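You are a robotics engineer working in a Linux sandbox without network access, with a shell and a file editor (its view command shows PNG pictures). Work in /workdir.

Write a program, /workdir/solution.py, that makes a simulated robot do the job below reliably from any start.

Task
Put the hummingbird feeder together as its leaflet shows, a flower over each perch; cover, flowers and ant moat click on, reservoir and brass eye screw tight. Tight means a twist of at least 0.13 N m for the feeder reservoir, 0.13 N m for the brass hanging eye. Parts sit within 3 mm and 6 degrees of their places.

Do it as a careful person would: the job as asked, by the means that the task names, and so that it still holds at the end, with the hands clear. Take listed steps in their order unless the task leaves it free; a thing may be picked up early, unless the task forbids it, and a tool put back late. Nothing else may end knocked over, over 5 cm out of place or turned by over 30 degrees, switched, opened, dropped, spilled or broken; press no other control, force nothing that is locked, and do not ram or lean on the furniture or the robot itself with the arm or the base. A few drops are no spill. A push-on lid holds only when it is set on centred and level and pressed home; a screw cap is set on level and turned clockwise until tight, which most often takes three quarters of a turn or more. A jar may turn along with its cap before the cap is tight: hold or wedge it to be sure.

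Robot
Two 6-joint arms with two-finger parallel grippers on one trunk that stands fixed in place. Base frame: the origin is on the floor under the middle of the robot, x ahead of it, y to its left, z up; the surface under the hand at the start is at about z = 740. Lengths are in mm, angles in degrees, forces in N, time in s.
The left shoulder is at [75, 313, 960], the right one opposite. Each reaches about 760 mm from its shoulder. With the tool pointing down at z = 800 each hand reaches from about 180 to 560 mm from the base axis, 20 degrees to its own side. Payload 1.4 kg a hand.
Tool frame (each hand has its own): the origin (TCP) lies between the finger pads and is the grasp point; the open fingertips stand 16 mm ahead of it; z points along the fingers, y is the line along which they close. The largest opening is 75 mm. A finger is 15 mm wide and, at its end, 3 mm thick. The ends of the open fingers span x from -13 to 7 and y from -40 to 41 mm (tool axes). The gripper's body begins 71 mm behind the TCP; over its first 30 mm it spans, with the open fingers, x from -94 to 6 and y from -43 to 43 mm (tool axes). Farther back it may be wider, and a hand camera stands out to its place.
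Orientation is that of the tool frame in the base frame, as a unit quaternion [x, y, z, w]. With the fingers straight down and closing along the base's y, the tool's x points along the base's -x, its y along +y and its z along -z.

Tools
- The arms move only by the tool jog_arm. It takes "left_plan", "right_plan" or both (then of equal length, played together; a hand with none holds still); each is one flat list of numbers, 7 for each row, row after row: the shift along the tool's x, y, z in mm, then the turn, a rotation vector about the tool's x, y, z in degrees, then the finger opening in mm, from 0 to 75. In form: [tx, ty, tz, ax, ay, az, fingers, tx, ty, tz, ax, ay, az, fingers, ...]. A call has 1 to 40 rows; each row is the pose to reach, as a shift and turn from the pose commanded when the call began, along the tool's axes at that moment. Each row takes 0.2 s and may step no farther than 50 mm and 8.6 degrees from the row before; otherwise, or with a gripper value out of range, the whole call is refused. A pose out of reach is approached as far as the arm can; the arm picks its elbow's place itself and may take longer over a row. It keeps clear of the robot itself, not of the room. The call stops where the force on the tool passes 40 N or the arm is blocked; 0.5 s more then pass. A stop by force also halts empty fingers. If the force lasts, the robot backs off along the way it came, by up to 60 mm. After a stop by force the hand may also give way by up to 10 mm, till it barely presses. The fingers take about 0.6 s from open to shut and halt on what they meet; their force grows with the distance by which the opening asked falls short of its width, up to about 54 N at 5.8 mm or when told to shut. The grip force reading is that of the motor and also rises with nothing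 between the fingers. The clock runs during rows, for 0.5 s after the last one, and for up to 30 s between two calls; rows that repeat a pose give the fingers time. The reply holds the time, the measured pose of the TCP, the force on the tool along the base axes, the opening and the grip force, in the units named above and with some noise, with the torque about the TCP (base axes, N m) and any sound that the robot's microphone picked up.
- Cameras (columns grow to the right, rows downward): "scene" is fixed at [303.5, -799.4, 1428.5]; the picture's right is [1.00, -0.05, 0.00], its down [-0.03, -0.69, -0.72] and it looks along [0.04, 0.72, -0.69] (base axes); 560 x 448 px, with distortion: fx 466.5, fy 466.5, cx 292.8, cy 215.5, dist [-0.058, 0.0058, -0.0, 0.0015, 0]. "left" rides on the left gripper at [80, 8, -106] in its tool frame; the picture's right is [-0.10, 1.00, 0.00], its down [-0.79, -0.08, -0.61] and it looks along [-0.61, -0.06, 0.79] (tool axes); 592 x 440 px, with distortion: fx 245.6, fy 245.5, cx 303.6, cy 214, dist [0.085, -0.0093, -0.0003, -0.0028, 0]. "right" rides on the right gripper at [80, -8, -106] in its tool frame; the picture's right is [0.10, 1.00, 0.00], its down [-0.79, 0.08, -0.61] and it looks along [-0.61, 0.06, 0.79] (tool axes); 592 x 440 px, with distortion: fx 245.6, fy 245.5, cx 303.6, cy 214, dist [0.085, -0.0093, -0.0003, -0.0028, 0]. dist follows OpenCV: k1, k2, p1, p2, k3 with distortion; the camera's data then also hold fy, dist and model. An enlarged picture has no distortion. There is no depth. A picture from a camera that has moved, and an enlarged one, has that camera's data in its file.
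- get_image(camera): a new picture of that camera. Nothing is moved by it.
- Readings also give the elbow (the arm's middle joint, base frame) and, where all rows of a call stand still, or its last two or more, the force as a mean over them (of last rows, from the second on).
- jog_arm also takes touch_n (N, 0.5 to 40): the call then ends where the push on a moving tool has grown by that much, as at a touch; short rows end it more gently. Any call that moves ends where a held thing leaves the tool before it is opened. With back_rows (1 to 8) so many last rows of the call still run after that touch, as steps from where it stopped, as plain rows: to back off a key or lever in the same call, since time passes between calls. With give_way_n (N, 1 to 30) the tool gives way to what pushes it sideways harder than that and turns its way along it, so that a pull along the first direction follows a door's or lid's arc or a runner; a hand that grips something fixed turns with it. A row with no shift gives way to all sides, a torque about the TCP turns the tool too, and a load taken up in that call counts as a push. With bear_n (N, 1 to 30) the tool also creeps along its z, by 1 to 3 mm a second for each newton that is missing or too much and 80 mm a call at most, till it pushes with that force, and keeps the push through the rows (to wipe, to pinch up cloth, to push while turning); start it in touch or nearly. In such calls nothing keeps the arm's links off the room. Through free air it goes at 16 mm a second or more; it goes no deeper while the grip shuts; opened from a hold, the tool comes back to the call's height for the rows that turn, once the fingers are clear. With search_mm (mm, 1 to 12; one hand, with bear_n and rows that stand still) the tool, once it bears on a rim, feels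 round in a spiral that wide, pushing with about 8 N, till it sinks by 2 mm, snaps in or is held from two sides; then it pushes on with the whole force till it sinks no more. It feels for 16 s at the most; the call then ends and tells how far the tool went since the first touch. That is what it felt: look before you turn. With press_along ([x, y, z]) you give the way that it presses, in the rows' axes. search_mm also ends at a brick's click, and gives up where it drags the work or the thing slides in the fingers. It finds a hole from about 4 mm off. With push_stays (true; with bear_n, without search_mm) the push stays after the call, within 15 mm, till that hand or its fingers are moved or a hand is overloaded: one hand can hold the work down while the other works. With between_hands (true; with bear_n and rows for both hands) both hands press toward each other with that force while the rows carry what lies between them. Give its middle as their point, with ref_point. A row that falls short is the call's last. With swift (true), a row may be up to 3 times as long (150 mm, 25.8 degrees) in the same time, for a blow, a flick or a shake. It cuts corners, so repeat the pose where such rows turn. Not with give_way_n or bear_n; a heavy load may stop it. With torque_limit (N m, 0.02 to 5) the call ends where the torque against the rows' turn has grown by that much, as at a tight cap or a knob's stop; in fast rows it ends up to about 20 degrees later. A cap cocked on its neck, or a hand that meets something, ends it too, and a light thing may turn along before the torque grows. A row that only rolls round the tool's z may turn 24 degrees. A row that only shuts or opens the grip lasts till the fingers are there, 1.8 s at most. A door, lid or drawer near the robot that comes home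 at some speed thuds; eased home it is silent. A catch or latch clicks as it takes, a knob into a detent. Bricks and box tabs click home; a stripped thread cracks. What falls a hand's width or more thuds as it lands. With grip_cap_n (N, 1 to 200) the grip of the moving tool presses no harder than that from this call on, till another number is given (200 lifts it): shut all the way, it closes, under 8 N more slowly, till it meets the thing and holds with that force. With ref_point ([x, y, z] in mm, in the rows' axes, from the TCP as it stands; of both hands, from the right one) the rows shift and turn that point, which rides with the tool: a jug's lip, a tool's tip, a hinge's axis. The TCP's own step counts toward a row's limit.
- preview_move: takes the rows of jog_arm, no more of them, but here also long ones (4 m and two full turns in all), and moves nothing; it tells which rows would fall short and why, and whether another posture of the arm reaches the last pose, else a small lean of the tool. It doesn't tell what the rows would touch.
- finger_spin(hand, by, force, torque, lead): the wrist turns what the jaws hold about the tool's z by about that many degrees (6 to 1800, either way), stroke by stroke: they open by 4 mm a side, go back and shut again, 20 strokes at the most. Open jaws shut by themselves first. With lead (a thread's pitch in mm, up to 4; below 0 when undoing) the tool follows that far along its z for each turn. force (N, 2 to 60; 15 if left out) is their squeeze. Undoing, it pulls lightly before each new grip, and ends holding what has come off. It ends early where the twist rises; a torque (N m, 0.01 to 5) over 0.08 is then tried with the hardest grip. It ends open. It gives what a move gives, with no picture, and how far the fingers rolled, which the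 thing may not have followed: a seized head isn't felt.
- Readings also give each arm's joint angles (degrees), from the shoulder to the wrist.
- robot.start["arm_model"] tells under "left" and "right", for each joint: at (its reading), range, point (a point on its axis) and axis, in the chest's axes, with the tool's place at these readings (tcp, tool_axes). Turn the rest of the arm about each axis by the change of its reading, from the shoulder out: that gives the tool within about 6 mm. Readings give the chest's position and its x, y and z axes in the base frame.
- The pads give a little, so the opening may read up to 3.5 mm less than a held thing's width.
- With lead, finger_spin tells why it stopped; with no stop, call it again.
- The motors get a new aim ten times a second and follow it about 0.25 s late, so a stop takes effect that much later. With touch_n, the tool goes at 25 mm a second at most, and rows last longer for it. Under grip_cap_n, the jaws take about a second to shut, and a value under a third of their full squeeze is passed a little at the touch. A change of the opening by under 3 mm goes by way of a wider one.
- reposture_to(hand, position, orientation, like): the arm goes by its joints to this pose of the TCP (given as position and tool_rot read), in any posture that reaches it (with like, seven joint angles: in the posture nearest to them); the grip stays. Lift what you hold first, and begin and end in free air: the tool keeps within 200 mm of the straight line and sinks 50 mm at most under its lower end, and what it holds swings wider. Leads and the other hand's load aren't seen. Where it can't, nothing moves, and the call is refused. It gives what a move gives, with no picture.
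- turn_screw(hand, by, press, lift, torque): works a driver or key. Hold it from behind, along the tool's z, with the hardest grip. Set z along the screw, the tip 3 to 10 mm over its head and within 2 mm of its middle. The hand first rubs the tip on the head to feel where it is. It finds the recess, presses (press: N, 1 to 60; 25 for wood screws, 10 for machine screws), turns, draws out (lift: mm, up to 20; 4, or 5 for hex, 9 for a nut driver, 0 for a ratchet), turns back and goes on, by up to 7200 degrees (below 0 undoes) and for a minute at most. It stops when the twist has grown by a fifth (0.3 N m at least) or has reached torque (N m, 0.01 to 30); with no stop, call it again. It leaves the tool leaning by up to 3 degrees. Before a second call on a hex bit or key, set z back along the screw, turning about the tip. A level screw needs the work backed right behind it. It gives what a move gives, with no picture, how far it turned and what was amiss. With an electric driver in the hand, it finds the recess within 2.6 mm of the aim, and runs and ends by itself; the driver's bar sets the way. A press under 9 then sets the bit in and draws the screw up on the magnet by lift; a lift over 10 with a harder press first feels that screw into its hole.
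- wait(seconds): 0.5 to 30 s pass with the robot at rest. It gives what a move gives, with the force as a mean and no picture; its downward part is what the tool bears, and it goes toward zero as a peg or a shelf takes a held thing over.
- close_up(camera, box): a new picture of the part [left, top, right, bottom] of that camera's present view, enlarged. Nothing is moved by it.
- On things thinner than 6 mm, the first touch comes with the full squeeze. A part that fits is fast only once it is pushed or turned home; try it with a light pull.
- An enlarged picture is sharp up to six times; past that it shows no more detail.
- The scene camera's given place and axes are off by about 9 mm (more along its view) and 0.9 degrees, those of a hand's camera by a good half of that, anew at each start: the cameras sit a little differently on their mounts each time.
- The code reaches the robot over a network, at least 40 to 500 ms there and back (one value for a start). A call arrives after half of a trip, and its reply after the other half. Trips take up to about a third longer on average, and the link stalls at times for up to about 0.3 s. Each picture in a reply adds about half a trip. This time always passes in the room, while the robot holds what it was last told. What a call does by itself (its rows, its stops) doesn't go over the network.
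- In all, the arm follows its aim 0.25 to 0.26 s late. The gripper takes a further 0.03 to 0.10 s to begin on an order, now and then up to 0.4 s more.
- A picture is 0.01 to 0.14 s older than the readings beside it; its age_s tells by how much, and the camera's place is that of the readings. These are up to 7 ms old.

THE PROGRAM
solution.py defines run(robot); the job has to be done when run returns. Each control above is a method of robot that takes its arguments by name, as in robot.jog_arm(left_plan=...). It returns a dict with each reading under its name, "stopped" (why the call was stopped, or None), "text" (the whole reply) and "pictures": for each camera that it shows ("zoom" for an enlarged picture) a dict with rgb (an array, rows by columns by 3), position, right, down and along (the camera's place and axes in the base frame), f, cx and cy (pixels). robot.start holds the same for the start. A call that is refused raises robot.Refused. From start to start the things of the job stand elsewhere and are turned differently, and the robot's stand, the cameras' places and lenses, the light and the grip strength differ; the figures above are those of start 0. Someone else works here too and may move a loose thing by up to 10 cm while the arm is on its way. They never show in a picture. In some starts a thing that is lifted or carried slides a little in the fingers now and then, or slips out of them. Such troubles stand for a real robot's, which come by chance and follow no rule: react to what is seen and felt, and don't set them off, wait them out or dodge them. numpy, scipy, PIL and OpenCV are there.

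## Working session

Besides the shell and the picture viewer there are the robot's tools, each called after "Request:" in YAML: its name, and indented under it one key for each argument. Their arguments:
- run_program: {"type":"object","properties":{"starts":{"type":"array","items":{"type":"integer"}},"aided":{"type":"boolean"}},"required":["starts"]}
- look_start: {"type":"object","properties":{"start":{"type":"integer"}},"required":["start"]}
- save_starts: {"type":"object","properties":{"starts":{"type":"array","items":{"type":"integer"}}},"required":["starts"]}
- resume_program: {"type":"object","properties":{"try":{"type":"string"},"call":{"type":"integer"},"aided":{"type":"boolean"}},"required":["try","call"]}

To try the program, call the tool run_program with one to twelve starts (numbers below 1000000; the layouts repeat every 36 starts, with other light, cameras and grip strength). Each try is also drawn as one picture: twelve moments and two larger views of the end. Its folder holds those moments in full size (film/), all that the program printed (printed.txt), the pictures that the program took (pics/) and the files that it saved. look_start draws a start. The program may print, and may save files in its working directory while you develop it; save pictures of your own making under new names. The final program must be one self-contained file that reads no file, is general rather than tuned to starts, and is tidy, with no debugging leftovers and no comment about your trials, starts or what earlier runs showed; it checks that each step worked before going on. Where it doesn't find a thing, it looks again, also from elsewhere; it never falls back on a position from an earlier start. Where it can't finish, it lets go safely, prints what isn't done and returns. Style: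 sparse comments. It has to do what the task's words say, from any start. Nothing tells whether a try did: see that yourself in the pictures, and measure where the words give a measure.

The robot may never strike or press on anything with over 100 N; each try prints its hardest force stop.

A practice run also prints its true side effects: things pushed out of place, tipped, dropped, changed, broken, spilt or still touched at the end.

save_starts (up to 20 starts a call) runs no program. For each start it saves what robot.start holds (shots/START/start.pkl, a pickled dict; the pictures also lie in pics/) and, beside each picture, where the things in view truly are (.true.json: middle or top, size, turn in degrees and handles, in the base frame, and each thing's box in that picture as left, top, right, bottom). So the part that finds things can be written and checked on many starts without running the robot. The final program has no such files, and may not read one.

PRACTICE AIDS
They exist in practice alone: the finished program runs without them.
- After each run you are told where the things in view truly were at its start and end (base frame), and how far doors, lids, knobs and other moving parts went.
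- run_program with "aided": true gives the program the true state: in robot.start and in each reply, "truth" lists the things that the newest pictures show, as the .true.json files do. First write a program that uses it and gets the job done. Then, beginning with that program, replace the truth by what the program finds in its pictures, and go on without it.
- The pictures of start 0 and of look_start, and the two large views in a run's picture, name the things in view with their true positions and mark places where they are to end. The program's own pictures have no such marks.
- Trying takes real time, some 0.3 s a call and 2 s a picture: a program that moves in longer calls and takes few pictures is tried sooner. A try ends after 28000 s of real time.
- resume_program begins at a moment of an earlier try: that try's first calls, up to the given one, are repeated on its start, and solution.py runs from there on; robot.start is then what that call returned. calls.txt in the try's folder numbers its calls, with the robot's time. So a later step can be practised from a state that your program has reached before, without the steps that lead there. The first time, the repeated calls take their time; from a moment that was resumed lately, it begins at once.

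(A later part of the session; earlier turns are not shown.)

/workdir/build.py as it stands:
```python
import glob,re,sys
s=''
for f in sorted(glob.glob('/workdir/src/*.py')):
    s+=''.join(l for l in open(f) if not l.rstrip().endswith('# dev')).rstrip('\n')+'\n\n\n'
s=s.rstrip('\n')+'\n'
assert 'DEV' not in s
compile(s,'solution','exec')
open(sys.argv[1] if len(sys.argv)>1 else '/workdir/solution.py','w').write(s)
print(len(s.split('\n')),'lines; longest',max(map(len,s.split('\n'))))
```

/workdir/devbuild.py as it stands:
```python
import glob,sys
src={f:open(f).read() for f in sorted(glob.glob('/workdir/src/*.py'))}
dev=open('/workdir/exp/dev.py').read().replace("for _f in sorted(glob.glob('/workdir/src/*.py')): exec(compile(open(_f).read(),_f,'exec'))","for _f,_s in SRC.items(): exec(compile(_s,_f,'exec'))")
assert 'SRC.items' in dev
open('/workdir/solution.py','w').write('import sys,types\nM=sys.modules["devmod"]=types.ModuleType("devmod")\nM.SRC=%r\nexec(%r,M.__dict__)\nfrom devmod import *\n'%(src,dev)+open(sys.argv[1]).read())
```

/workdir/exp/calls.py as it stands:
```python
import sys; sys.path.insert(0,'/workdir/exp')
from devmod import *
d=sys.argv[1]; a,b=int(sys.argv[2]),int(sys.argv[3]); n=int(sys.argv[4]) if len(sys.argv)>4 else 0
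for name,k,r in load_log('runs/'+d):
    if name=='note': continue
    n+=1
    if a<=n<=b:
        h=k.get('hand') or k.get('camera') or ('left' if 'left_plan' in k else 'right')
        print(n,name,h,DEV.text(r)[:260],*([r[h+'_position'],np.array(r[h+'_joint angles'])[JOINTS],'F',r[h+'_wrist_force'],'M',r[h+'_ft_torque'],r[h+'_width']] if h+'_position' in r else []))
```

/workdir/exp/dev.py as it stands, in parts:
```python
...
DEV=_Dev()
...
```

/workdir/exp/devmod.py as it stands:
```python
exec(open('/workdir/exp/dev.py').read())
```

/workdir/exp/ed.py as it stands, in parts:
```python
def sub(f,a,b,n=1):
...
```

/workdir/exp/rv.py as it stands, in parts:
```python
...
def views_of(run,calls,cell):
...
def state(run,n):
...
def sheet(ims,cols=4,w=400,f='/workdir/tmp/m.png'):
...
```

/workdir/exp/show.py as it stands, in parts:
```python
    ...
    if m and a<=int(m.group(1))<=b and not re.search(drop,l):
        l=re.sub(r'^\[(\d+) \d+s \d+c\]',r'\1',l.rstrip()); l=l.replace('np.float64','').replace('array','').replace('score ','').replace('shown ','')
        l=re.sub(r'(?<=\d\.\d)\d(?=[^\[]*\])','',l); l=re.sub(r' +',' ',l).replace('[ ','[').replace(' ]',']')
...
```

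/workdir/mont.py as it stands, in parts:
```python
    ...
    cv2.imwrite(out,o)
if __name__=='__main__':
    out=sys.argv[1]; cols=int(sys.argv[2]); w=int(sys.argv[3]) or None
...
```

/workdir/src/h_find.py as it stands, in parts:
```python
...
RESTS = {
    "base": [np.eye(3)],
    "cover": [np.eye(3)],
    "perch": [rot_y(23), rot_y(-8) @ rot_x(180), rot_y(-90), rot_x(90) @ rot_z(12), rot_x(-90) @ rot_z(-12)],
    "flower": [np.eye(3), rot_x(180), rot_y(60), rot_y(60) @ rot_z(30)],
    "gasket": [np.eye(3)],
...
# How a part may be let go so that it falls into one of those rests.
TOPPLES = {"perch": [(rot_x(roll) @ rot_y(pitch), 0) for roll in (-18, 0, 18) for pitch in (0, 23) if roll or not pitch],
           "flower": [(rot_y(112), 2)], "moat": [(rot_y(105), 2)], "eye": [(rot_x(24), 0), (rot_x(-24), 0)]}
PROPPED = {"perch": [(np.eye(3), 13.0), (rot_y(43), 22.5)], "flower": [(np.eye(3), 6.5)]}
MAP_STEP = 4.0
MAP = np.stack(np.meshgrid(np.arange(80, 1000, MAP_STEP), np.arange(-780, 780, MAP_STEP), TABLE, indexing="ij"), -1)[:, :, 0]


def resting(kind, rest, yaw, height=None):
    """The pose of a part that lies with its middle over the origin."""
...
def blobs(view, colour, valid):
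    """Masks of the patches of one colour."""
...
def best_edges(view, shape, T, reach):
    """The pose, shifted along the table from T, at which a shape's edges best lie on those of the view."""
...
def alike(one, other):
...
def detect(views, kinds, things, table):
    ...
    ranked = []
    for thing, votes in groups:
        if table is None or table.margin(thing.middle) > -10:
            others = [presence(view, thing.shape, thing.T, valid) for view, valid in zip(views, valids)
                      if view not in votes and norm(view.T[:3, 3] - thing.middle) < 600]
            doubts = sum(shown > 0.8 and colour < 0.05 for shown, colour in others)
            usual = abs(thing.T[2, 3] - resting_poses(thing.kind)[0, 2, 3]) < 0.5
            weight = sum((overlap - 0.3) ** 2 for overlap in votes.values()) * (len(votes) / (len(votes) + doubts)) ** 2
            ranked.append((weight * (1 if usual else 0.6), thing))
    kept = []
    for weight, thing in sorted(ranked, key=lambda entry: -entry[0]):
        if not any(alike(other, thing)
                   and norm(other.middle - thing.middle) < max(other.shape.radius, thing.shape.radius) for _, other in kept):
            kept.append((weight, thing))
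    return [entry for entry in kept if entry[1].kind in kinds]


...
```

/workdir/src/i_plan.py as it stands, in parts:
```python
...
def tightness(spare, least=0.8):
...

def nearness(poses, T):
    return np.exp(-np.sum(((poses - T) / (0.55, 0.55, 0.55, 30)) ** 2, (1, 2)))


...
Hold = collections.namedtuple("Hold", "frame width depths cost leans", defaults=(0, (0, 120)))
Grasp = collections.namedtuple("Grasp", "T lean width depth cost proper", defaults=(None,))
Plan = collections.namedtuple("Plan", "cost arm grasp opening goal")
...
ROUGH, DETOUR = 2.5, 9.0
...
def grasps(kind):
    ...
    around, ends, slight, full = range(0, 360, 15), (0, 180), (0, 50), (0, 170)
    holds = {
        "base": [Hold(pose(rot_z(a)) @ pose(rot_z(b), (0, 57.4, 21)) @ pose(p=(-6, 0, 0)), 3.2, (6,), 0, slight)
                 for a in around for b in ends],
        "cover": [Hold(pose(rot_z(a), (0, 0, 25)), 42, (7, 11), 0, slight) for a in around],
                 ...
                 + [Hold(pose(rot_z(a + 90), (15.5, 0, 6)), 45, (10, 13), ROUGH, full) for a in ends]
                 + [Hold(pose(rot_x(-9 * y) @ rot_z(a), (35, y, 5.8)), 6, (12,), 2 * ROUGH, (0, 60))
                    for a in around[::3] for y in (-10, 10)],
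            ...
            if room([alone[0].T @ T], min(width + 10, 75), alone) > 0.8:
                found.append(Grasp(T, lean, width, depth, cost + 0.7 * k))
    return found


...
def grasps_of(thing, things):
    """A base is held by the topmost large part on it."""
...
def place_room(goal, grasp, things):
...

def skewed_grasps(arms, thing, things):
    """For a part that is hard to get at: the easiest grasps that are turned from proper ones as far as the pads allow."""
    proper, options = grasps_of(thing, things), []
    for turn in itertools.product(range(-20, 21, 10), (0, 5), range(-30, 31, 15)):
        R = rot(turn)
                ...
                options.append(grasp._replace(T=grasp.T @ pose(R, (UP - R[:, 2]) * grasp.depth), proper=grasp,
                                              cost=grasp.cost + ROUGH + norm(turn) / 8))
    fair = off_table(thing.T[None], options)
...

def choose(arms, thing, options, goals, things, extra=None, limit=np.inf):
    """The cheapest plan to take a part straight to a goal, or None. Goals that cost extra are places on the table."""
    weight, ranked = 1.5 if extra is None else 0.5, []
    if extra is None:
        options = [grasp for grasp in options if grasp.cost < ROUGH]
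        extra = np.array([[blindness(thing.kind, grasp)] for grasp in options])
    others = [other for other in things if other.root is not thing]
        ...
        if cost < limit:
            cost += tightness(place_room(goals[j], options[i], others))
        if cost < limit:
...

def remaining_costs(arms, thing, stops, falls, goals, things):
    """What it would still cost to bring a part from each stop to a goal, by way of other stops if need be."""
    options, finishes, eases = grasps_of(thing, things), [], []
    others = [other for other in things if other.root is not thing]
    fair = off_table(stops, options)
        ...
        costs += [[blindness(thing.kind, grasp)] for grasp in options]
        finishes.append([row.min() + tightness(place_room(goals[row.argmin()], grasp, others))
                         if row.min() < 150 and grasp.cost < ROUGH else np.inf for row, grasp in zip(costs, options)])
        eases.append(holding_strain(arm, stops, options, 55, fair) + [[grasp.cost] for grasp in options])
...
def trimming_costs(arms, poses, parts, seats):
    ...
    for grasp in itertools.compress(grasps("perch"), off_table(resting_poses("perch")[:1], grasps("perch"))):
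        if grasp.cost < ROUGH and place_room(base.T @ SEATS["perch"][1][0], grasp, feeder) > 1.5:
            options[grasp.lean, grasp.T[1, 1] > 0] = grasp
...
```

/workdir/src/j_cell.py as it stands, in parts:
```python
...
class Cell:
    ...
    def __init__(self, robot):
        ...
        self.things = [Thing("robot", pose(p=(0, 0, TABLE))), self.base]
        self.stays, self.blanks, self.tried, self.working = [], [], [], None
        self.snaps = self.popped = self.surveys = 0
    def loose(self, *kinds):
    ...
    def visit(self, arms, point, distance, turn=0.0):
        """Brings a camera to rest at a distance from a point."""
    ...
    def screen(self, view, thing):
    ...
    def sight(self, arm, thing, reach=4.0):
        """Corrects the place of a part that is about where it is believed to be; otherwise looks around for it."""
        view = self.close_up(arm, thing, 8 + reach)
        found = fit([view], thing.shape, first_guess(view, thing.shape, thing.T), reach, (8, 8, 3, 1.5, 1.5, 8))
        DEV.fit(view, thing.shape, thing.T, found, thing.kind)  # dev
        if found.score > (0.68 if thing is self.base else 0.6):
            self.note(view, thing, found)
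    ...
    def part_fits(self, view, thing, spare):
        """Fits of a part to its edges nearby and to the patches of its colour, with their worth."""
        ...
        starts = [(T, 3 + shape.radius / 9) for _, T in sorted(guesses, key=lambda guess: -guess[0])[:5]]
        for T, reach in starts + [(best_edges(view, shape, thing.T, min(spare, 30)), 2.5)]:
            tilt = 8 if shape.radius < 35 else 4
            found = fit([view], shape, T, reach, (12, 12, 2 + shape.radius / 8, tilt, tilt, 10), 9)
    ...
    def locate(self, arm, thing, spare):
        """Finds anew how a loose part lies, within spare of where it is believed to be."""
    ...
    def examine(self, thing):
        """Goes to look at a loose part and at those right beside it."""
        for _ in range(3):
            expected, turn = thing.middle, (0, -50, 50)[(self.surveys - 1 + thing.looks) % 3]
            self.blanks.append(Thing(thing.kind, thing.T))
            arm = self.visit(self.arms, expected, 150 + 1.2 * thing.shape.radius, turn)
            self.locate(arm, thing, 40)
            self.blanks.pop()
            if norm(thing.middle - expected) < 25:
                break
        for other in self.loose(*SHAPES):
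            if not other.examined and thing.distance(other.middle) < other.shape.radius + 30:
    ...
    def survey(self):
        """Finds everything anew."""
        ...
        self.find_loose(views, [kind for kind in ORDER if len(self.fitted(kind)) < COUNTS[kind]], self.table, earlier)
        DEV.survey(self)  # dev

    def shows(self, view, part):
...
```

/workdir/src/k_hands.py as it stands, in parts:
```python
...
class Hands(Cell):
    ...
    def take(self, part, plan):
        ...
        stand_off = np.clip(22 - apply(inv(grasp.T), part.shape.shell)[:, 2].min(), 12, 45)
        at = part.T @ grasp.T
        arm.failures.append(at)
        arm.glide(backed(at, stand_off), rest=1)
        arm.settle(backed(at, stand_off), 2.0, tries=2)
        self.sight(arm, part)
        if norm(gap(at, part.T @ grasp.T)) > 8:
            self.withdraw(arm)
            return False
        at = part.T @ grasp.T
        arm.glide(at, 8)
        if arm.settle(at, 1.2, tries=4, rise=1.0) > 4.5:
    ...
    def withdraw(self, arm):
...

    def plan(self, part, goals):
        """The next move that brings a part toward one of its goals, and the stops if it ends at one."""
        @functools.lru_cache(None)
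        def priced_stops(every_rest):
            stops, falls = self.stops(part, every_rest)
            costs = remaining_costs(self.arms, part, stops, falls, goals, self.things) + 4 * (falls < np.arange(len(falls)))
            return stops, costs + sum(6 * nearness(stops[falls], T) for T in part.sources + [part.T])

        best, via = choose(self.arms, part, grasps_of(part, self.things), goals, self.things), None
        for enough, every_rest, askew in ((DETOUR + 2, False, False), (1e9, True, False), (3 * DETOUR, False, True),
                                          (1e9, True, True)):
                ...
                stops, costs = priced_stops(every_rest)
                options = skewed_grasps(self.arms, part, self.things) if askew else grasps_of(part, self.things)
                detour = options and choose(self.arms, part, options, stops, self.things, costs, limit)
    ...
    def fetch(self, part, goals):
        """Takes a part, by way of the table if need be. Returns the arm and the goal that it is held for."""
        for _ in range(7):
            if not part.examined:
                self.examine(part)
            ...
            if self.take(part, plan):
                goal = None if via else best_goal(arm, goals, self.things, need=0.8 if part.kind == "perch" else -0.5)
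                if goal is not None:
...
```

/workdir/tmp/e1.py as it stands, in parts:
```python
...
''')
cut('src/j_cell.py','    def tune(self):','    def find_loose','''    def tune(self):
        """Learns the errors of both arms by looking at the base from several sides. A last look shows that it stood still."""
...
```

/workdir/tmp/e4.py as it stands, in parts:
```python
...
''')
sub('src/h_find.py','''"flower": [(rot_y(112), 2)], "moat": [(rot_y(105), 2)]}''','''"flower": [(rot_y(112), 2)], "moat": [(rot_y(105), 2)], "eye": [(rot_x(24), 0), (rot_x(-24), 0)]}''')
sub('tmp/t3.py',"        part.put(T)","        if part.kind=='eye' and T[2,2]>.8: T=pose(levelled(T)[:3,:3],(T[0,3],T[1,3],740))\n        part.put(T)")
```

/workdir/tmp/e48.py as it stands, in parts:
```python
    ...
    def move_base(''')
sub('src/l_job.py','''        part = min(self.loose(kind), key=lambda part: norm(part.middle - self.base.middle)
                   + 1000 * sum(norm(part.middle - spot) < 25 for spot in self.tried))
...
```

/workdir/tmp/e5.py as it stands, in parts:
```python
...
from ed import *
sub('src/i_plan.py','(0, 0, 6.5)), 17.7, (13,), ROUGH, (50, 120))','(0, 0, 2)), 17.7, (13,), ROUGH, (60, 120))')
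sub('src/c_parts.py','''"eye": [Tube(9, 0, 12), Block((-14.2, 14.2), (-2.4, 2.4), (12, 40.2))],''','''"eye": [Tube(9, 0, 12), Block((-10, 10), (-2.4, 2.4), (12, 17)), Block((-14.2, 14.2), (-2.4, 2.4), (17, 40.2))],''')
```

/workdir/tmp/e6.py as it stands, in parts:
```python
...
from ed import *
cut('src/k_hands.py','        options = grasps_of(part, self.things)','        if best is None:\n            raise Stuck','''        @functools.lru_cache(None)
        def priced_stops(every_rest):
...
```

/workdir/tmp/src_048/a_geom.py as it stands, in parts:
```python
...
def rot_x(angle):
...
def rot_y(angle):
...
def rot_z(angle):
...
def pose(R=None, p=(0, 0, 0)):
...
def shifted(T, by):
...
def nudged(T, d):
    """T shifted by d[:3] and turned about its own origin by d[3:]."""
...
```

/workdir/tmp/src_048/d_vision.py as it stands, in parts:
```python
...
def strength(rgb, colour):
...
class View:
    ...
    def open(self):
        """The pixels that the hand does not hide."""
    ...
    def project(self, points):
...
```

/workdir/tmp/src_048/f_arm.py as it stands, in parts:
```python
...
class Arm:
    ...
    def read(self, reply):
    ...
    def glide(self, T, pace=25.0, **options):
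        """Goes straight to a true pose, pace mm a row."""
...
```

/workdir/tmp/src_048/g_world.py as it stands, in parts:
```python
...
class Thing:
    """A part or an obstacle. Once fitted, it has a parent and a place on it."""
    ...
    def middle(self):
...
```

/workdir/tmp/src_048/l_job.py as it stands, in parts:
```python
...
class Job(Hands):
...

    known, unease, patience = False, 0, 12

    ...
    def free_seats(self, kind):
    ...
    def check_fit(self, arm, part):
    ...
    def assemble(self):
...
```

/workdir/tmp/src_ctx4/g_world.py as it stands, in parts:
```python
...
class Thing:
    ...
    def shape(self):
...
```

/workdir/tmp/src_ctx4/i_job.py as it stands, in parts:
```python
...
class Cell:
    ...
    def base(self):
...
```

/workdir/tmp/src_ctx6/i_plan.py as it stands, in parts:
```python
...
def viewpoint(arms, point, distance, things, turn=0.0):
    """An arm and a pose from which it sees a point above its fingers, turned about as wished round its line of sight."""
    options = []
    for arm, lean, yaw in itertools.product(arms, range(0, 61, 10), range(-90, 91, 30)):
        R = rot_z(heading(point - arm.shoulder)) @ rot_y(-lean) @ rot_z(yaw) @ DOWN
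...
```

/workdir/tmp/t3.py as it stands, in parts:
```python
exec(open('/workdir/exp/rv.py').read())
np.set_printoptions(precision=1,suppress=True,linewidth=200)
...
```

```bash
cd /workdir; python3 exp/calls.py 049_start90 1120 1126 | cut -c1-420; python3 exp/calls.py 049_start90 1203 1208 | cut -c1-250;  python3 exp/calls.py 049_start90 1359 1364 | cut -c1-250; python3 exp/show.py 049_start90 450 760 'guess|mount|errors|route|fit (base|track|cover|held|flower|seated)|peck|push|down|gripped|at grasp|shows|found (res|gas|moat|eye)' | head -60
```

```text
1120 jog_arm left  [305.3, 304.7, 777.4] [-20.7  17.1 143.   19.7  46.7 -81. ] F [-1.0, -0.1, 0.3] M [0.01, 0.05, -0.02] 27.1
1121 jog_arm left  [307.3, 303.3, 778.6] [-20.7  17.1 143.   19.4  46.  -80.9] F [-0.7, 0.1, -0.7] M [0.05, 0.04, -0.02] 27.1
1122 jog_arm left  [308.7, 304.5, 778.4] [-20.7  17.1 143.   19.   46.1 -81. ] F [-0.7, -0.6, -0.3] M [-0.04, 0.0, -0.04] 27.1
1123 close_up left 3.47 times; it has an f, cx and cy of its own
1124 jog_arm left stops so far: 1, the hardest at 40 N | stopped in row 4 (left hand): the force on the tool passed its limit at 40 N (the readings are from after the stop); the commanded pose is now the measured one [310.0, 288.2, 758.4] [-17.   22.  143.8  11.8  46.2 -75.7] F [-1.9, 1.7, 5.0] M [0.07, -0.09, 0.01] 26.8
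1125 reposture_to left stops so far: 1, the hardest at 40 N [310.0, 288.4, 758.5] [-17.   22.  143.8  11.9  46.2 -75.7] F [-0.8, 0.5, 3.7] M [0.1, -0.07, 0.01] 26.8
1126 jog_arm left stops so far: 1, the hardest at 40 N [298.8, 323.9, 799.8] [-26.   14.  139.6  31.4  46.3 -87.4] F [0.7, -0.2, -1.9] M [-0.02, -0.06, 0.03] 27.2
1203 close_up left 3.48 times; it has an f, cx and cy of its own
1204 jog_arm left stops so far: 1, the hardest at 40 N [326.0, 301.4, 761.2] [ 17.7  24.1 138.1  17.4 133.1  79. ] F [-2.0, -3.6, 8.8] M [-0.05, -0.07, -0.05] 26.8
1205 jog_arm left stops so far: 1, the hardest at 40 N [326.1, 301.0, 760.7] [ 17.7  24.2 138.2  17.1 133.   78.7] F [-3.2, -2.5, 12.8] M [-0.04, -0.12, -0.04] 26.7
1206 jog_arm left stops so far: 1, the hardest at 40 N [326.3, 300.7, 759.9] [ 17.7  24.3 138.1  17.1 132.8  78.8] F [-4.9, -4.1, 18.1] M [-0.06, -0.14, -0.03] 26.9
1207 jog_arm left stops so far: 1, the hardest at 40 N [326.7, 300.6, 759.7] [ 17.7  24.4 138.   17.1 132.8  78.8] F [-6.1, -4.3, 21.1] M [-0.13, -0.18, -0.03] 26.8
1208 jog_arm left stops so far: 1, the hardest at 40 N [327.3, 301.0, 759.9] [ 17.2  24.3 137.7  17.1 132.2  77.6] F [-5.3, -6.2, 18.3] M [-0.04, -0.24, -0.02] 26.8
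1359 close_up left 3.48 times; it has an f, cx and cy of its own
1360 jog_arm left stops so far: 2, the hardest at 40 N [318.6, 300.2, 753.9] [ 15.8  17.5 154.5 -10.9 127.8  63.4] F [-6.4, -7.1, 15.7] M [0.2, 0.36, 0.24] 39.6
1361 jog_arm left stops so far: 2, the hardest at 40 N [318.9, 299.8, 753.9] [ 15.6  17.4 154.5 -11.1 127.3  62.5] F [-7.0, -7.9, 15.6] M [0.23, 0.35, 0.28] 40.2
1362 jog_arm left stops so far: 2, the hardest at 40 N [319.5, 299.9, 754.2] [ 15.2  17.2 154.5 -11.2 126.6  62.1] F [-9.2, -8.2, 17.3] M [0.25, 0.37, 0.3] 40.1
1363 jog_arm left stops so far: 2, the hardest at 40 N [319.4, 299.7, 754.3] [ 15.1  17.1 154.5 -11.2 126.5  62.1] F [-6.1, -5.8, 14.3] M [0.21, 0.31, 0.25] 40.1
1364 jog_arm left stops so far: 2, the hardest at 40 N [319.5, 299.8, 754.6] [ 14.4  16.7 154.6 -11.2 125.3  61.8] F [-6.9, -5.9, 13.7] M [0.2, 0.29, 0.22] 40.1
455 ===== flower
459 fit locate flower 0.00 0.00 [0. 0. 0. 0. 0. 0.]
459 TROUBLE the flower is not where it was locate:161 < examine:192 < fetch:135 < fit_part:166 < fit_part:15 < step:385
496 fit locate base 0.95 0.82 [1.8 -1.6 -0.5 0.0 -0.9 0.4]
498 found flower [((0.95), ([537., -360., 750.])), ((0.62), ([536., -49., 750.])), ((0.28), ([565., 37., 750.])), ((0.2), ([196., -260., 750.])), ((0.11), ([536., -341., 757.]))]
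498 ===== flower
502 fit locate flower 0.80 1.00 [-4.2 -3.4 1.5 -0.5 -0.4 1.3]
502 plan flower [532. -51. 751.] tilt 0 cost 3.8 right lean 10 w 27 open 49 tool 10 > 10 d 8
533 HEARD snap
540 ===== flower
544 fit locate flower 0.29 0.23 [72.3 -2.6 4.5 -13.0 62.6 -52.4]
544 TROUBLE the flower is not where it was locate:161 < examine:192 < fetch:135 < fit_part:166 < fit_part:15 < step:385
581 fit locate base 0.96 0.82 [0.9 -0.7 -1.5 -0.4 -0.6 0.1]
583 found flower [((0.87), ([537., -360., 750.])), ((0.28), ([563., 36., 750.])), ((0.03), ([556., 20., 757.])), ((0.02), ([194., -254., 749.])), ((0.01), ([384., -513., 757.]))]
583 ===== flower
587 fit locate flower 0.83 1.00 [-2.8 2.3 2.5 -0.8 -0.4 7.5]
587 plan flower [535. -358. 751.] tilt 0 cost 2.3 right lean -10 w 27 open 49 tool 10 > 10 d 11
620 HEARD snap
627 make room flower -0.5
631 fit locate flower 0.88 0.74 [-0.4 0.1 0.4 -0.4 -0.4 11.8]
632 fit locate flower 0.00 0.00 [0. 0. 0. 0. 0. 0.]
632 plan flower [562. 37. 751.] tilt 0 cost 5.7 left lean 20 w 27 open 49 tool 20 > 20 d 8
657 ===== flower
661 fit locate flower 0.00 1.00 [11.2 -30. 0. 0. 0. 0.]
661 TROUBLE the flower is not where it was locate:161 < examine:192 < fetch:135 < fit_part:166 < fit_part:15 < step:385
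698 fit locate base 0.93 0.76 [0.8 -3.2 -0.7 -0.0 -0.6 0.0]
700 found flower [((0.31), ([333., 303., 750.])), ((0.05), ([329., 161., 750.])), ((0.04), ([322., 124., 749.])), ((0.04), ([364., 50., 783.])), ((0.03), ([191., -263., 749.]))]
700 ===== flower
703 fit locate flower 0.00 0.48 [30. -1.2 0. 0. 0. 0.]
703 TROUBLE the flower is not where it was locate:161 < examine:192 < fetch:135 < fit_part:166 < fit_part:15 < step:385
740 fit locate base 0.96 0.80 [0.8 -0.3 -0.2 -0.1 -0.5 0.0]
742 found flower [((0.09), ([331., 305., 749.])), ((0.06), ([194., -261., 750.]))]
742 ===== flower
745 fit locate flower 0.89 1.00 [9.5 5.1 -2.7 26.0 -55.0 9.4]
745 plan flower [332. 307. 751.] tilt 0 cost 0.8 left lean 0 w 27 open 49 tool 0 > 0 d 8
```

```bash
cd /workdir; grep TROUBLE runs/049_start85/say.txt | cut -c1-100; f=""; for n in 459 544 703; do f="$f $(ls runs/049_start90/dbg/${n}_*)"; done; for n in $(grep "TROUBLE the flower" runs/049_start85/say.txt | sed -E 's/^\[([0-9]+).*/\1/'); do f="$f $(ls runs/049_start85/dbg/${n}_*)"; done; python3 mont.py tmp/m.png 4 400 $f; grep -h TROUBLE runs/04[789]_*/say.txt | sed -E 's/^[^T]*TROUBLE //; s/ [a-z_]+:[0-9]+.*//' | cut -c1-50 | sort | uniq -c | sort -rn
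```

```text
[497 700s 38c] TROUBLE the perch did not find its hole enter:128 < fit_part:170 < fit_part:15 < step
[694 977s 62c] TROUBLE the perch slipped out of the fingers call:38 < jump:104 < travel:56 < set_dow
[934 1343s 128c] TROUBLE the perch could not be taken fetch:155 < fit_part:166 < fit_part:15 < step:
[1270 1832s 165c] TROUBLE the flower did not find its hole enter:128 < fit_part:170 < fit_part:15 < 
[1409 2036s 185c] TROUBLE the flower is not where it was locate:161 < examine:192 < fetch:135 < fit_
[1494 2157s 200c] TROUBLE the flower is not where it was locate:161 < examine:192 < fetch:135 < fit_
[1536 2217s 210c] TROUBLE the flower is not where it was locate:161 < examine:192 < fetch:135 < fit_
[1580 2282s 222c] TROUBLE the flower is not where it was locate:161 < examine:192 < fetch:135 < fit_
     21 the perch did not find its hole
     20 the perch could not be taken
     15 the base is not where it was
     14 the flower is not where it was
     14 no hand can turn the eye here
     12 no way was found to take the eye
     10 no way was found to take the perch
      6 the gasket is not where it was
      5 the reservoir is not where it was
      5 the perch is not where it was
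      4 no way was found to take the gasket
      3 the perch is not on its seat
      3 the moat is not where it was
      3 the base is not to be seen
      2 the perch slipped out of the fingers
      2 the left arm fell short
      2 stopped in row 4 (left hand): the force on the too
      2 stopped in row 2 (right hand): the force on the to
      2 out of the right arm's reach
      1 the reservoir slipped out of the fingers
      1 the perch is not seen in the fingers
      1 the moat is not seen in the fingers
      1 the flowers are not over the perches
      1 the flower slipped out of the fingers
      1 the flower did not find its hole
      1 the eye slipped out of the fingers
      1 the eye is not where it was
      1 stopped in row 5 (right hand): the arm was blocked
      1 stopped in row 1 (right hand): the held thing left
      1 no hand can get therels: cannot access 'runs/049_start85/dbg/1270_*': No such file or directory
```

View /workdir/tmp/m.png

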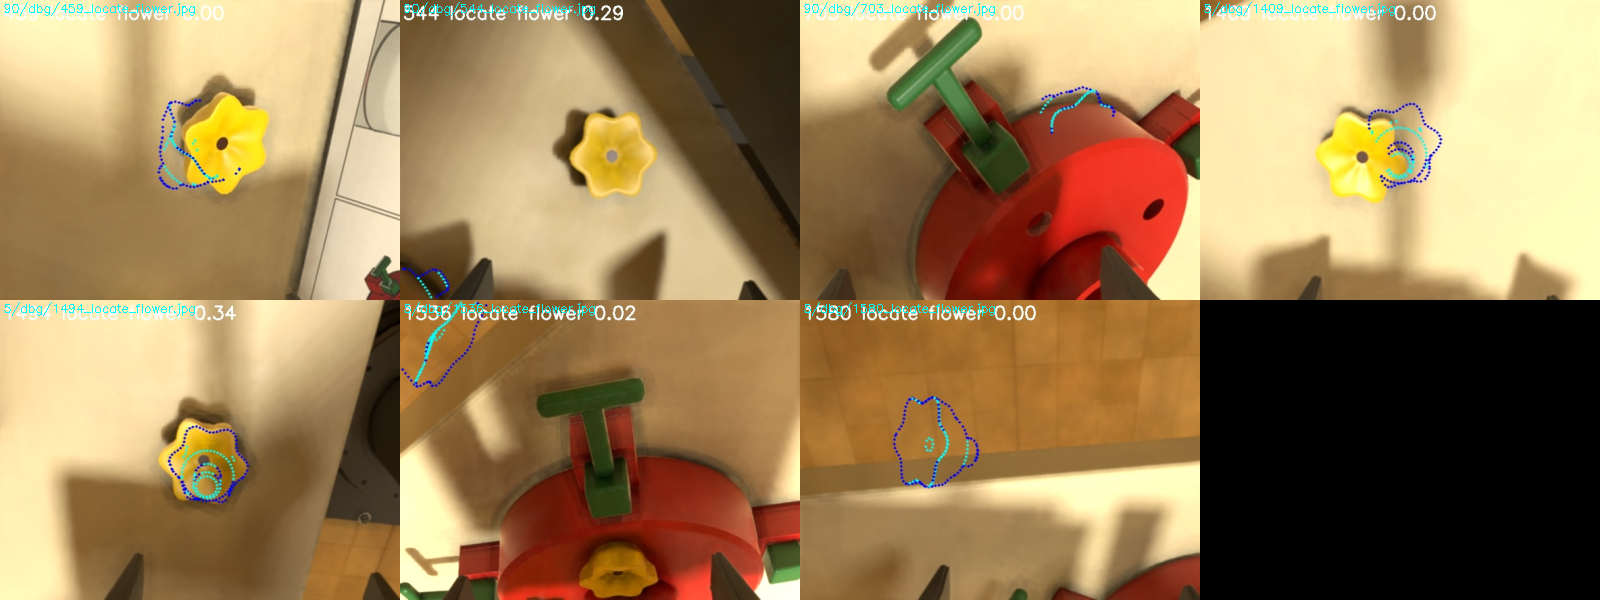

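```bash
cd /workdir; for x in "90 459" "90 544" "85 1409" "85 1494"; do set -- $x; python3 exp/show.py 049_start$1 $2 $2 'mount|errors|route|TROU'; grep "found flower" runs/049_start$1/say.txt | awk -v n=$2 '{s=$1; gsub(/\[/,"",s); if (s+0<n) l=$0} END{print l}' | sed 's/np.float64//g; s/array//g' | tr -s ' ' | cut -c1-220; done; sed -n 1,60p src/d_vision.py
```

```text
459 guess z 3.9 -> 0.11 overlap 0.35 low 0.5
459 fit locate flower 0.00 0.00 [0. 0. 0. 0. 0. 0.]
[144 137s 18c] found flower [((0.55), ([ 532., -358., 750.])), ((0.48), ([532., -47., 750.])), ((0.36), ([569., 42., 750.])), ((0.27), ([555., 30., 749.])), ((0.08), ([ 187., -263., 749.]))]
544 guess z 3.4 -> 0.21 overlap 0.80 low -0.0
544 guess z 3.9 -> 0.29 overlap 0.81 low 0.2
544 guess z 3.9 -> 0.20 overlap 0.51 low 1.0
544 guess z 3.4 -> 0.22 overlap 0.52 low 0.4
544 guess z 21.0 -> 0.36 overlap 0.73 low -0.5
544 guess z 0.0 -> 0.23 overlap 0.39 low -1.4
544 fit locate flower 0.29 0.23 [72.3 -2.6 4.5 -13.0 62.6 -52.4]
[498 494s 47c] found flower [((0.95), ([ 537., -360., 750.])), ((0.62), ([536., -49., 750.])), ((0.28), ([565., 37., 750.])), ((0.2), ([ 196., -260., 750.])), ((0.11), ([ 536., -341., 757.]))]
1409 guess z 21.0 -> 0.34 overlap 0.48 low 1.8
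1409 fit locate flower 0.00 0.00 [0. 0. 0. 0. 0. 0.]
[1318 1893s 176c] found flower [((0.57), ([ 391., -441., 750.])), ((0.33), ([ 347., -117., 750.])), ((0.17), ([ 335., -376., 750.])), ((0.11), ([ 353., -100., 750.])), ((0.11), ([ 348., -286., 750.]))]
1494 guess z 3.4 -> 0.18 overlap 0.51 low 1.0
1494 guess z 3.9 -> 0.26 overlap 0.47 low 0.5
1494 guess z 21.0 -> 0.34 overlap 0.54 low 0.6
1494 guess z 0.0 -> 0.33 overlap 0.46 low 0.7
1494 guess z 3.4 -> 0.01 overlap 0.55 low -0.0
1494 guess z 0.0 -> 0.12 overlap 0.34 low 1.0
1494 fit locate flower 0.34 1.00 [-2.5 12.0 21.8 -176.4 -33.7 1.5]
[1448 2084s 196c] found flower [((0.41), ([ 351., -294., 750.])), ((0.19), ([ 347., -117., 750.])), ((0.03), ([326., 115., 749.])), ((0.01), ([ 439., -557., 750.])), ((0.0), ([589., 253., 750.]))]
# ---------------------------------------------------------------- pictures

# Pixel centres lie at whole numbers, and a coloured edge is found this many pixels inside the true one.
PIXEL_ORIGIN, EDGE_BIAS = -0.5, 0.25
TABLE_COLOUR = np.array([1.14, 1.0, 0.74])
# For each colour: a mix of red, green and blue that the table lacks, and its least share of the brightness.
KEYS = {
    "red": ((1.0, -1.55, 0.55), 0.22),
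    "green": ((-1.0, 1.55, -0.55), 0.22),
    "yellow": ((0.0, 0.62, -1.0), 0.2),
    "brass": ((0.0, 0.62, -1.0), 0.18),
    "clear": ((-0.65, 0.0, 1.0), 0.045),
    "black": ((-0.33, -0.34, -0.33), 0.0),
    "dark": ((-0.6, -0.4, 0.0), 0.0),
}
# The range of log(blue / green), and the most of log(red / green).
BLUENESS = {"paper": (-0.23, 0.2, 0.3), "table": (-0.46, -0.23, 0.3), "wood": (-0.9, -0.47, 0.55)}


def soft(x):
    return np.clip(0.5 + 0.5 * x, 0, 1)


def strength(rgb, colour):
    return rgb @ np.float32(KEYS[colour][0]) / (rgb.mean(-1) + 4)


def likeness(rgb, colour):
    """How much the pixels look like a colour, from 0 to 1."""
    r, g, b = rgb[..., 0], rgb[..., 1], rgb[..., 2]
    bright = (r + g + b) / 3 + 4
    if colour in BLUENESS:
        blue, red = np.log((b + 1) / (g + 1)), np.log((r + 1) / (g + 1))
        low, high, reddest = BLUENESS[colour]
        return soft(np.minimum(np.minimum(blue - low, high - blue), reddest - red) / 0.04) * (bright > 55)
    if colour == "black":
        return soft(np.log(72 / bright) / 1.2) * soft((0.5 - np.abs(np.log((r + 3) / (g + 3)) - 0.25)) / 0.15)
    if colour == "dark":
        return soft(np.log(85 / bright) / 0.7)
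    p = soft((strength(rgb, colour) - KEYS[colour][1]) / (0.06 if colour == "clear" else 0.09))
    if colour in ("yellow", "brass"):
        p = p * soft((2.3 - r / (g + 2)) / 0.2) * soft((r / (g + 2) - 0.85) / 0.1)
    return p


class View:
    """A picture and the pose T of the camera that took it."""

    def __init__(self, picture, balance=1.0):
        self.rgb = cv2.GaussianBlur(picture["rgb"].astype(np.float32), (0, 0), 0.7) * np.float32(balance)
        self.glare = picture["rgb"].max(2) > 248
        self.size = np.array(self.rgb.shape[1::-1])
        self.f = picture["f"]
        self.scale = np.array([self.f, picture.get("fy", self.f)])
        self.centre = np.array([picture["cx"], picture["cy"]]) + PIXEL_ORIGIN
        self.dist = np.array(picture.get("dist", np.zeros(5)), float)
        axes = np.array([picture["right"], picture["down"], picture["along"]], float).T
        self.T = pose(Rotation.from_matrix(axes).as_matrix(), picture["position"])
        self.screens, self.hand = [], []
```

```bash
cd /workdir; cat > tmp/t8.py <<'E'
exec(open('/workdir/tmp/t3.py').read().split("print(len(grasps")[0])
ims=[]
for run,n in (('049_start90',544),('049_start85',1494)):
    c=state(run,n); v=views_of(run,[n],c)[0]
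    s=strength(v.rgb,'yellow'); print(np.percentile(s,[5,50,80,90,93,95,97,99]).round(2).tolist())
    ims.append(np.uint8(np.clip(v.rgb[...,::-1],0,255))); ims.append(cv2.applyColorMap(np.uint8(np.clip((s+.2)/.8*255,0,255)),cv2.COLORMAP_JET))
    ims.append(np.dstack([np.uint8(np.any(blobs(v,'yellow',v.open),0))*255]*3))
sheet(ims,3,480)
E
python3 tmp/t8.py
```

```text
[-0.15, -0.06, 0.12, 0.16, 0.18, 0.21, 0.27, 0.47]
[-0.14, -0.07, 0.11, 0.15, 0.18, 0.2, 0.29, 0.59]
```

View /workdir/tmp/m.png

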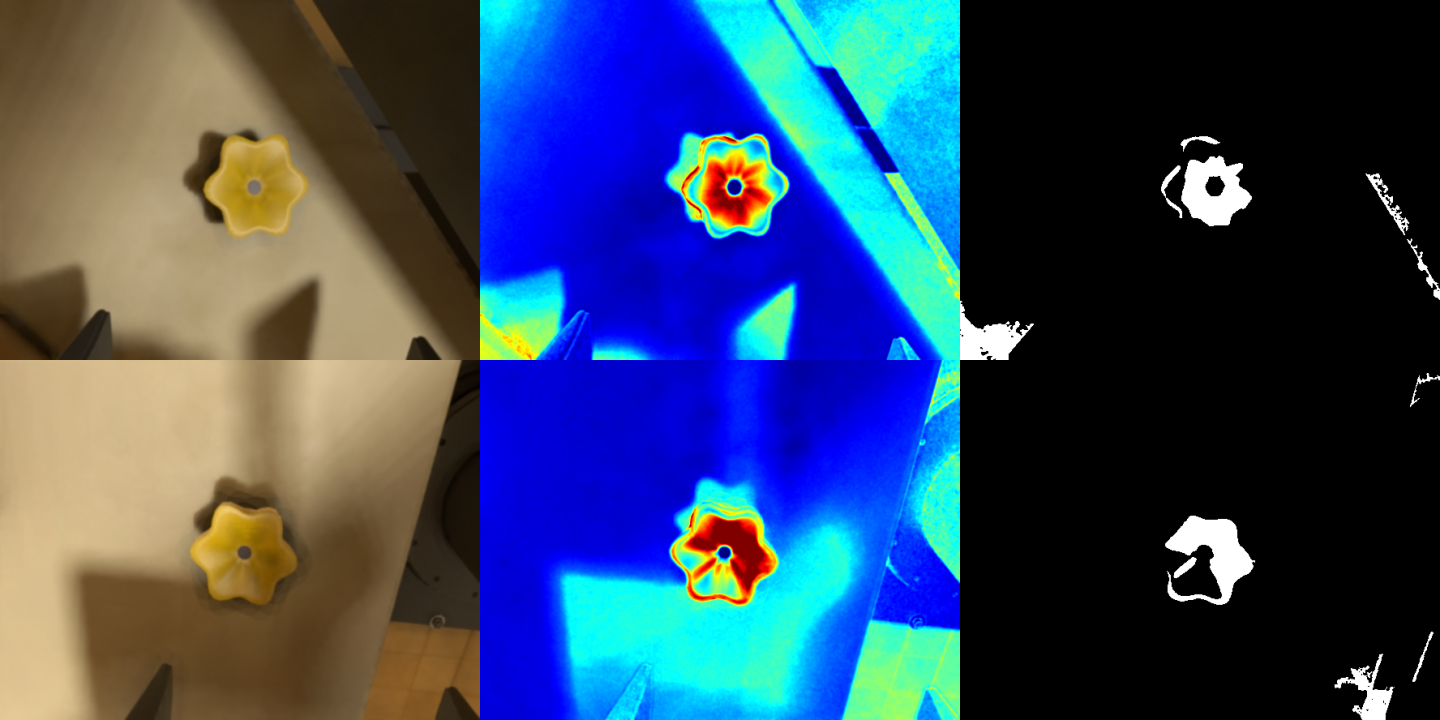

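```bash
cd /workdir; cp -r src tmp/src_049; cat > tmp/e50.py <<'E'
exec(open('/workdir/exp/ed.py').read())
h='src/h_find.py'
sub(h,'''TOPPLES = {"perch": [(rot_x(roll) @ rot_y(pitch), 0) for roll in (-18, 0, 18) for pitch in (0, 23) if roll or not pitch],
           "flower": [(rot_y(112), 2)], "moat": [(rot_y(105), 2)], "eye": [(rot_x(24), 0), (rot_x(-24), 0)]}
''','''TOPPLES = {
    "perch": [(np.eye(3), 0), (rot_x(16) @ rot_y(19), 0), (rot_x(-16) @ rot_y(19), 0),
              (rot_x(108) @ rot_z(12), 3), (rot_x(-108) @ rot_z(-12), 4)],
    "flower": [(rot_y(112), 2)],
    "moat": [(rot_y(105), 2)],
    "eye": [(rot_x(24), 0), (rot_x(-24), 0)],
}
''')
sub(h,'''            ranked.append((weight * (1 if usual else 0.6), thing))''','''            ranked.append((weight * (1 if usual else 0.28 if thing.kind == "reservoir" else 0.6), thing))''')
sub(h,'''        if not any(alike(other, thing)
                   and norm(other.middle - thing.middle) < max(other.shape.radius, thing.shape.radius) for _, other in kept):
''','''        if all(norm(other.middle - thing.middle) > max(other.shape.radius, thing.shape.radius, 26 * (other.kind == thing.kind))
               for _, other in kept if alike(other, thing)):
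''')
i='src/i_plan.py'
sub(i,'''Grasp = collections.namedtuple("Grasp", "T lean width depth cost proper", defaults=(None,))''',
'''Grasp = collections.namedtuple("Grasp", "T lean width depth cost rough proper", defaults=(False, None))''')
sub(i,'''                 + [Hold(pose(rot_x(-9 * y)''','''                 + [Hold(pose(rot_z(a + 90) @ DOWN, (0, 0, -7)), 8.1, (13,), ROUGH, slight) for a in ends]
                 + [Hold(pose(rot_x(-9 * y)''')
sub(i,'cost + 0.7 * k))','cost + 0.7 * k, cost >= ROUGH))')
sub(i,'''def skewed_grasps(arms, thing, things):''','''def seat_room(kind, goal, grasp, things):
    """The room at a seat, less what a perch needs to feel for its hole beside the cover."""
    return place_room(goal, grasp, things) - 1.2 * (kind == "perch")


def skewed_grasps(arms, thing, proper, things):''')
sub(i,'''    proper, options = grasps_of(thing, things), []
''','''    options = []
''')
sub(i,'''                                              cost=grasp.cost + ROUGH + norm(turn) / 8))''','''                                              cost=grasp.cost + ROUGH + norm(turn) / 8, rough=True))''')
sub(i,'''    weight, ranked = 1.5 if extra is None else 0.5, []
    if extra is None:
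        options = [grasp for grasp in options if grasp.cost < ROUGH]
''','''    weight, goal_room, ranked = 0.5, place_room, []
    if extra is None:
        weight, goal_room = 1.5, functools.partial(seat_room, thing.kind)
        options = [grasp for grasp in options if not grasp.rough]
''')
sub(i,'tightness(place_room(goals[j], options[i], others))','tightness(goal_room(goals[j], options[i], others))')
sub(i,'''def remaining_costs(arms, thing, stops, falls, goals, things):''','''def remaining_costs(arms, thing, options, stops, falls, goals, things):''')
sub(i,'''    options, finishes, eases = grasps_of(thing, things), [], []
''','''    finishes, eases = [], []
''')
sub(i,'''tightness(place_room(goals[row.argmin()], grasp, others))
                         if row.min() < 150 and grasp.cost < ROUGH else''','''tightness(seat_room(thing.kind, goals[row.argmin()], grasp, others))
                         if row.min() < 150 and not grasp.rough else''')
sub(i,'''        if grasp.cost < ROUGH and place_room(base.T @ SEATS["perch"][1][0], grasp, feeder) > 1.5:''','''        if not grasp.rough and seat_room("perch", base.T @ SEATS["perch"][1][0], grasp, feeder) > 1:''')
k='src/k_hands.py'
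sub(k,'''    def plan(self, part, goals):
        """The next move that brings a part toward one of its goals, and the stops if it ends at one."""
        @functools''','''    def plan(self, part, goals):
        """The next move that brings a part toward one of its goals, and the stops if it ends at one.

        A grasp costs more with each use since the last part went on.
        """
        used = np.reshape([T for kind, T in self.used if kind == part.kind], (-1, 4, 4))
        proper = [grasp._replace(cost=grasp.cost + 2 * nearness(used, grasp.T, 0.3, 2.5).sum())
                  for grasp in grasps_of(part, self.things)]

        @functools''')
sub(k,'''            costs = remaining_costs(self.arms, part, stops, falls, goals, self.things) + 4 * (falls < np.arange(len(falls)))
            return''','''            costs = remaining_costs(self.arms, part, proper, stops, falls, goals, self.things)
            costs += 4 * (falls < np.arange(len(falls)))
            return''')
sub(k,'choose(self.arms, part, grasps_of(part, self.things), goals, self.things), None','choose(self.arms, part, proper, goals, self.things), None')
sub(k,'skewed_grasps(self.arms, part, self.things) if askew else grasps_of(part, self.things)','skewed_grasps(self.arms, part, proper, self.things) if askew else proper')
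sub(i,'''def nearness(poses, T):
    return np.exp(-np.sum(((poses - T) / (0.55, 0.55, 0.55, 30)) ** 2, (1, 2)))''','''def nearness(poses, T, turn=0.55, shift=30):
    return np.exp(-np.sum(((poses - T) / (turn, turn, turn, shift)) ** 2, (1, 2)))''')
sub(k,'''        at = part.T @ grasp.T
        arm.glide(at, 8)
''','''        at = part.T @ grasp.T
        self.used.append((part.kind, grasp.T))
        arm.glide(at, 8)
''')
sub(k,'''        for _ in range(7):
            if not part.examined:''','''        for attempt in range(8):
            if attempt == 0 or not part.examined:''')
sub(k,'need=0.8 if part.kind == "perch" else -0.5','need=0.6 if part.kind == "perch" else -0.5')
j='src/j_cell.py'
sub(j,'self.stays, self.blanks, self.tried, self.working = [], [], [], None','self.stays, self.blanks, self.tried, self.used, self.working = [], [], [], [], None')
sub(j,'''        """Corrects the place of a part that is about where it is believed to be; otherwise looks around for it."""
''','''        """Corrects the place of a part that is about where it is believed to be; otherwise looks around for it.

        A perch must match closely, since from above it looks much the same either way up.
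        """
''')
sub(j,'found.score > (0.68 if thing is self.base else 0.6):','found.score > {"base": 0.68, "perch": 0.85}.get(thing.kind, 0.6):')
sub(j,'''        for T, reach in starts + [(best_edges(view, shape, thing.T, min(spare, 30)), 2.5)]:
''','''        starts += [(best_edges(view, shape, thing.T @ pose(rot_z(turn)), min(spare, 30)), 2.5)
                   for turn in range(0, 60, 12 if thing.kind == "flower" else 60)]
        for T, reach in starts:
''')
sub(j,'''        for _ in range(3):
            expected, turn = thing.middle, (0, -50, 50)[(self.surveys - 1 + thing.looks) % 3]
            self.blanks.append(Thing(thing.kind, thing.T))
            arm = self.visit(self.arms, expected, 150 + 1.2 * thing.shape.radius, turn)
            self.locate(arm, thing, 40)
            self.blanks.pop()
            if norm(thing.middle - expected) < 25:
                break
''','''        for attempt in range(3):
            expected, turn = thing.middle, (0, -50, 50)[(self.surveys - 1 + thing.looks) % 3]
            try:
                arm = self.visit(self.arms, expected, 150 + 1.2 * thing.shape.radius, turn)
                self.locate(arm, thing, 40)
                if norm(thing.middle - expected) < 25:
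                    break
            except Trouble:
                thing.looks += 1
                if attempt:
                    self.blanks.append(Thing(thing.kind, thing.T))
                    raise
''')
sub(j,'''        DEV.survey(self)  # dev
''','''        for part in self.loose("reservoir"):
            if part.T[2, 2] < 0.9:
                with contextlib.suppress(Trouble):
                    self.examine(part)
        DEV.survey(self)  # dev
''')
l='src/l_job.py'
sub(l,'''        self.withdraw(arm)
        self.check_fit(arm, part)
''','''        self.withdraw(arm)
        self.check_fit(arm, part)
        self.used = []
''')
sub(l,'known, unease, patience = False, 0, 12','known, unease, patience = False, 0, 20')
E
python3 tmp/e50.py && cat exp/devmod.py | head -20; cat > tmp/t9.py <<'E'
exec(open('/workdir/exp/rv.py').read())
np.set_printoptions(precision=1,suppress=True,linewidth=200)
import io,contextlib as cl
rng=np.random.default_rng(1)
def sim(c,part,kind):
    parent=next(t for t in c.things if t.kind==SEATS[kind][0]); c.used=[]
    seats=[s@pose(rot_z(a)) for s in c.free_seats(kind) for a in range(0,360,TURN_STEPS[kind])]; out=[]
    for _ in range(8):
        t=time.time()
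        try:
            with cl.redirect_stdout(io.StringIO()): p,via=c.plan(part,parent.T@np.array(seats))
        except Stuck as e: out.append('STUCK'); break
        L=lambda T: round(np.degrees(np.arccos(-(T@p.grasp.T)[2,2])))
        out.append('%s w%g l%d %d>%d T%d c%.0f %.0fs'%(p.arm.hand[0],p.grasp.width,p.grasp.lean,L(part.T),L(p.goal),np.degrees(np.arccos(min(p.goal[2,2],1))),p.cost,time.time()-t))
        if not via: break
        c.used.append((kind,p.grasp.T)); part.sources.append(part.T)
        for er in (False,True):
            stops,falls=c.stops(part,er); d=np.abs(stops-p.goal).max((1,2))
            if d.min()<1e-6: break
        part.put(nudged(stops[falls[d.argmin()]],rng.normal(size=6)*(3,3,.3,1,1,6)))
    print(' | '.join(out),flush=True)
if __name__=='__main__':
  for rest,pos,yaw in [(1,(328,308),0),(1,(328,308),90),(1,(540,-10),200),(1,(330,-300),300),(3,(328,308),0),(4,(400,-300),100),(2,(400,-300),100),(0,(400,-300),100)]:
    c=state('049_start58',554); p=c.loose('perch')[0]; p.put(shifted(resting('perch',RESTS['perch'][rest],yaw),(*pos,0))); print(rest,end=' '); sim(c,p,'perch')
  c=state('049_start72',700); sim(c,c.loose('perch')[0],'perch')
E
time python3 tmp/t9.py
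```

```text
exec(open('/workdir/exp/dev.py').read())
1 l w8.1 l30 31>43 T108 c43 6s | l w14 l-70 22>55 T24 c27 4s | l w14 l-10 13>10 T0 c2 0s
1 l w8.1 l30 31>43 T108 c45 4s | l w14 l-70 24>55 T24 c28 3s | l w14 l-10 14>10 T0 c3 0s
1 r w6 l60 46>52 T90 c50 5s | l w14 l-50 40>50 T0 c26 1s | l w14 l-10 15>10 T0 c3 0s
1 r w8.1 l30 31>43 T108 c44 5s | l w14 l50 42>37 T24 c27 1s | l w14 l-10 13>10 T0 c2 0s
3 l w14 l-60 32>46 T24 c26 1s | l w14 l-10 14>10 T0 c3 0s
4 r w6 l-10 2>2 T89 c40 6s | r w14 l-70 22>55 T24 c30 4s | l w14 l-10 13>10 T0 c2 0s
2 r w6 l60 30>30 T89 c42 2s | r w14 l-70 21>21 T91 c37 3s | l w6 l60 52>52 T0 c37 2s | l w14 l-10 12>10 T0 c2 0s
0 r w14 l30 25>25 T22 c27 6s | l w14 l0 23>0 T0 c3 0s
r w14 l0 23>0 T0 c6 0s
real	0m54.477s
user	0m53.571s
sys	0m0.836s
```

```bash
cd /workdir; cat > tmp/t8.py <<'E'
exec(open('/workdir/exp/rv.py').read())
import io,contextlib as cl
for run,n,at in (('049_start90',544,(196,-260)),('049_start85',1494,(347,-117))):
    c=state(run,n); v=views_of(run,[n],c)[0]
    th=min(c.loose('flower'),key=lambda t:norm(v.project(t.middle[None])[0]-v.size/2)); c.screen(v,th); t=time.time()
    with cl.redirect_stdout(io.StringIO()): R=c.part_fits(v,th,40)
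    w,f=max(R,key=lambda r:r[0]); print(round(w,2),round(f.score,2),f.T[:3,3].round(),f.T[2,2].round(2),th.middle.round(),time.time()-t)
E
python3 tmp/t8.py; cat > tmp/w50.py <<'E'

Job.patience=10
@guarded
def run(robot): Job(robot).assemble()
E
python3 build.py tmp/final_try.py; python3 -m pyflakes tmp/final_try.py 2>&1 | head; awk 'length>130' tmp/final_try.py | wc -l; awk 'length>120' tmp/final_try.py | wc -l; grep -c DEV tmp/final_try.py; head -30 tmp/final_try.py
```

```text
1.16 0.75 [ 194. -256.  741.] 1.0 [ 196. -260.  750.] 0.6497266292572021
1.35 0.86 [ 346. -111.  741.] 1.0 [ 347. -117.  750.] 1.0420982837677002
2695 lines; longest 130
python3.13: No module named pyflakes
0
35
0
"""Assembles the hummingbird feeder in the order of its leaflet.

Lengths are in mm and angles in degrees. A pose is a 4 x 4 matrix in the base frame.
"""
import collections
import contextlib
import functools
import itertools
import re

import cv2
import numpy as np
from scipy import ndimage
from scipy.spatial import ConvexHull
from scipy.spatial.transform import Rotation

TABLE = 740.0
UP = np.array([0.0, 0.0, 1.0])
DOWN = np.diag([-1.0, 1.0, -1.0])
HANDS = ("left", "right")
norm, inv = np.linalg.norm, np.linalg.inv


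# ---------------------------------------------------------------- poses

def rot(vector):
    return cv2.Rodrigues(np.radians(np.asarray(vector, float)))[0]


def rot_x(angle):
```

```bash
cd /workdir; cp -r src tmp/src_050; python3 devbuild.py tmp/w50.py; python3 -c "import ast;ast.parse(open('solution.py').read())"; df -h /workdir | tail -1
```

```text
/dev/vda        252G   15G   67G  19% /
```

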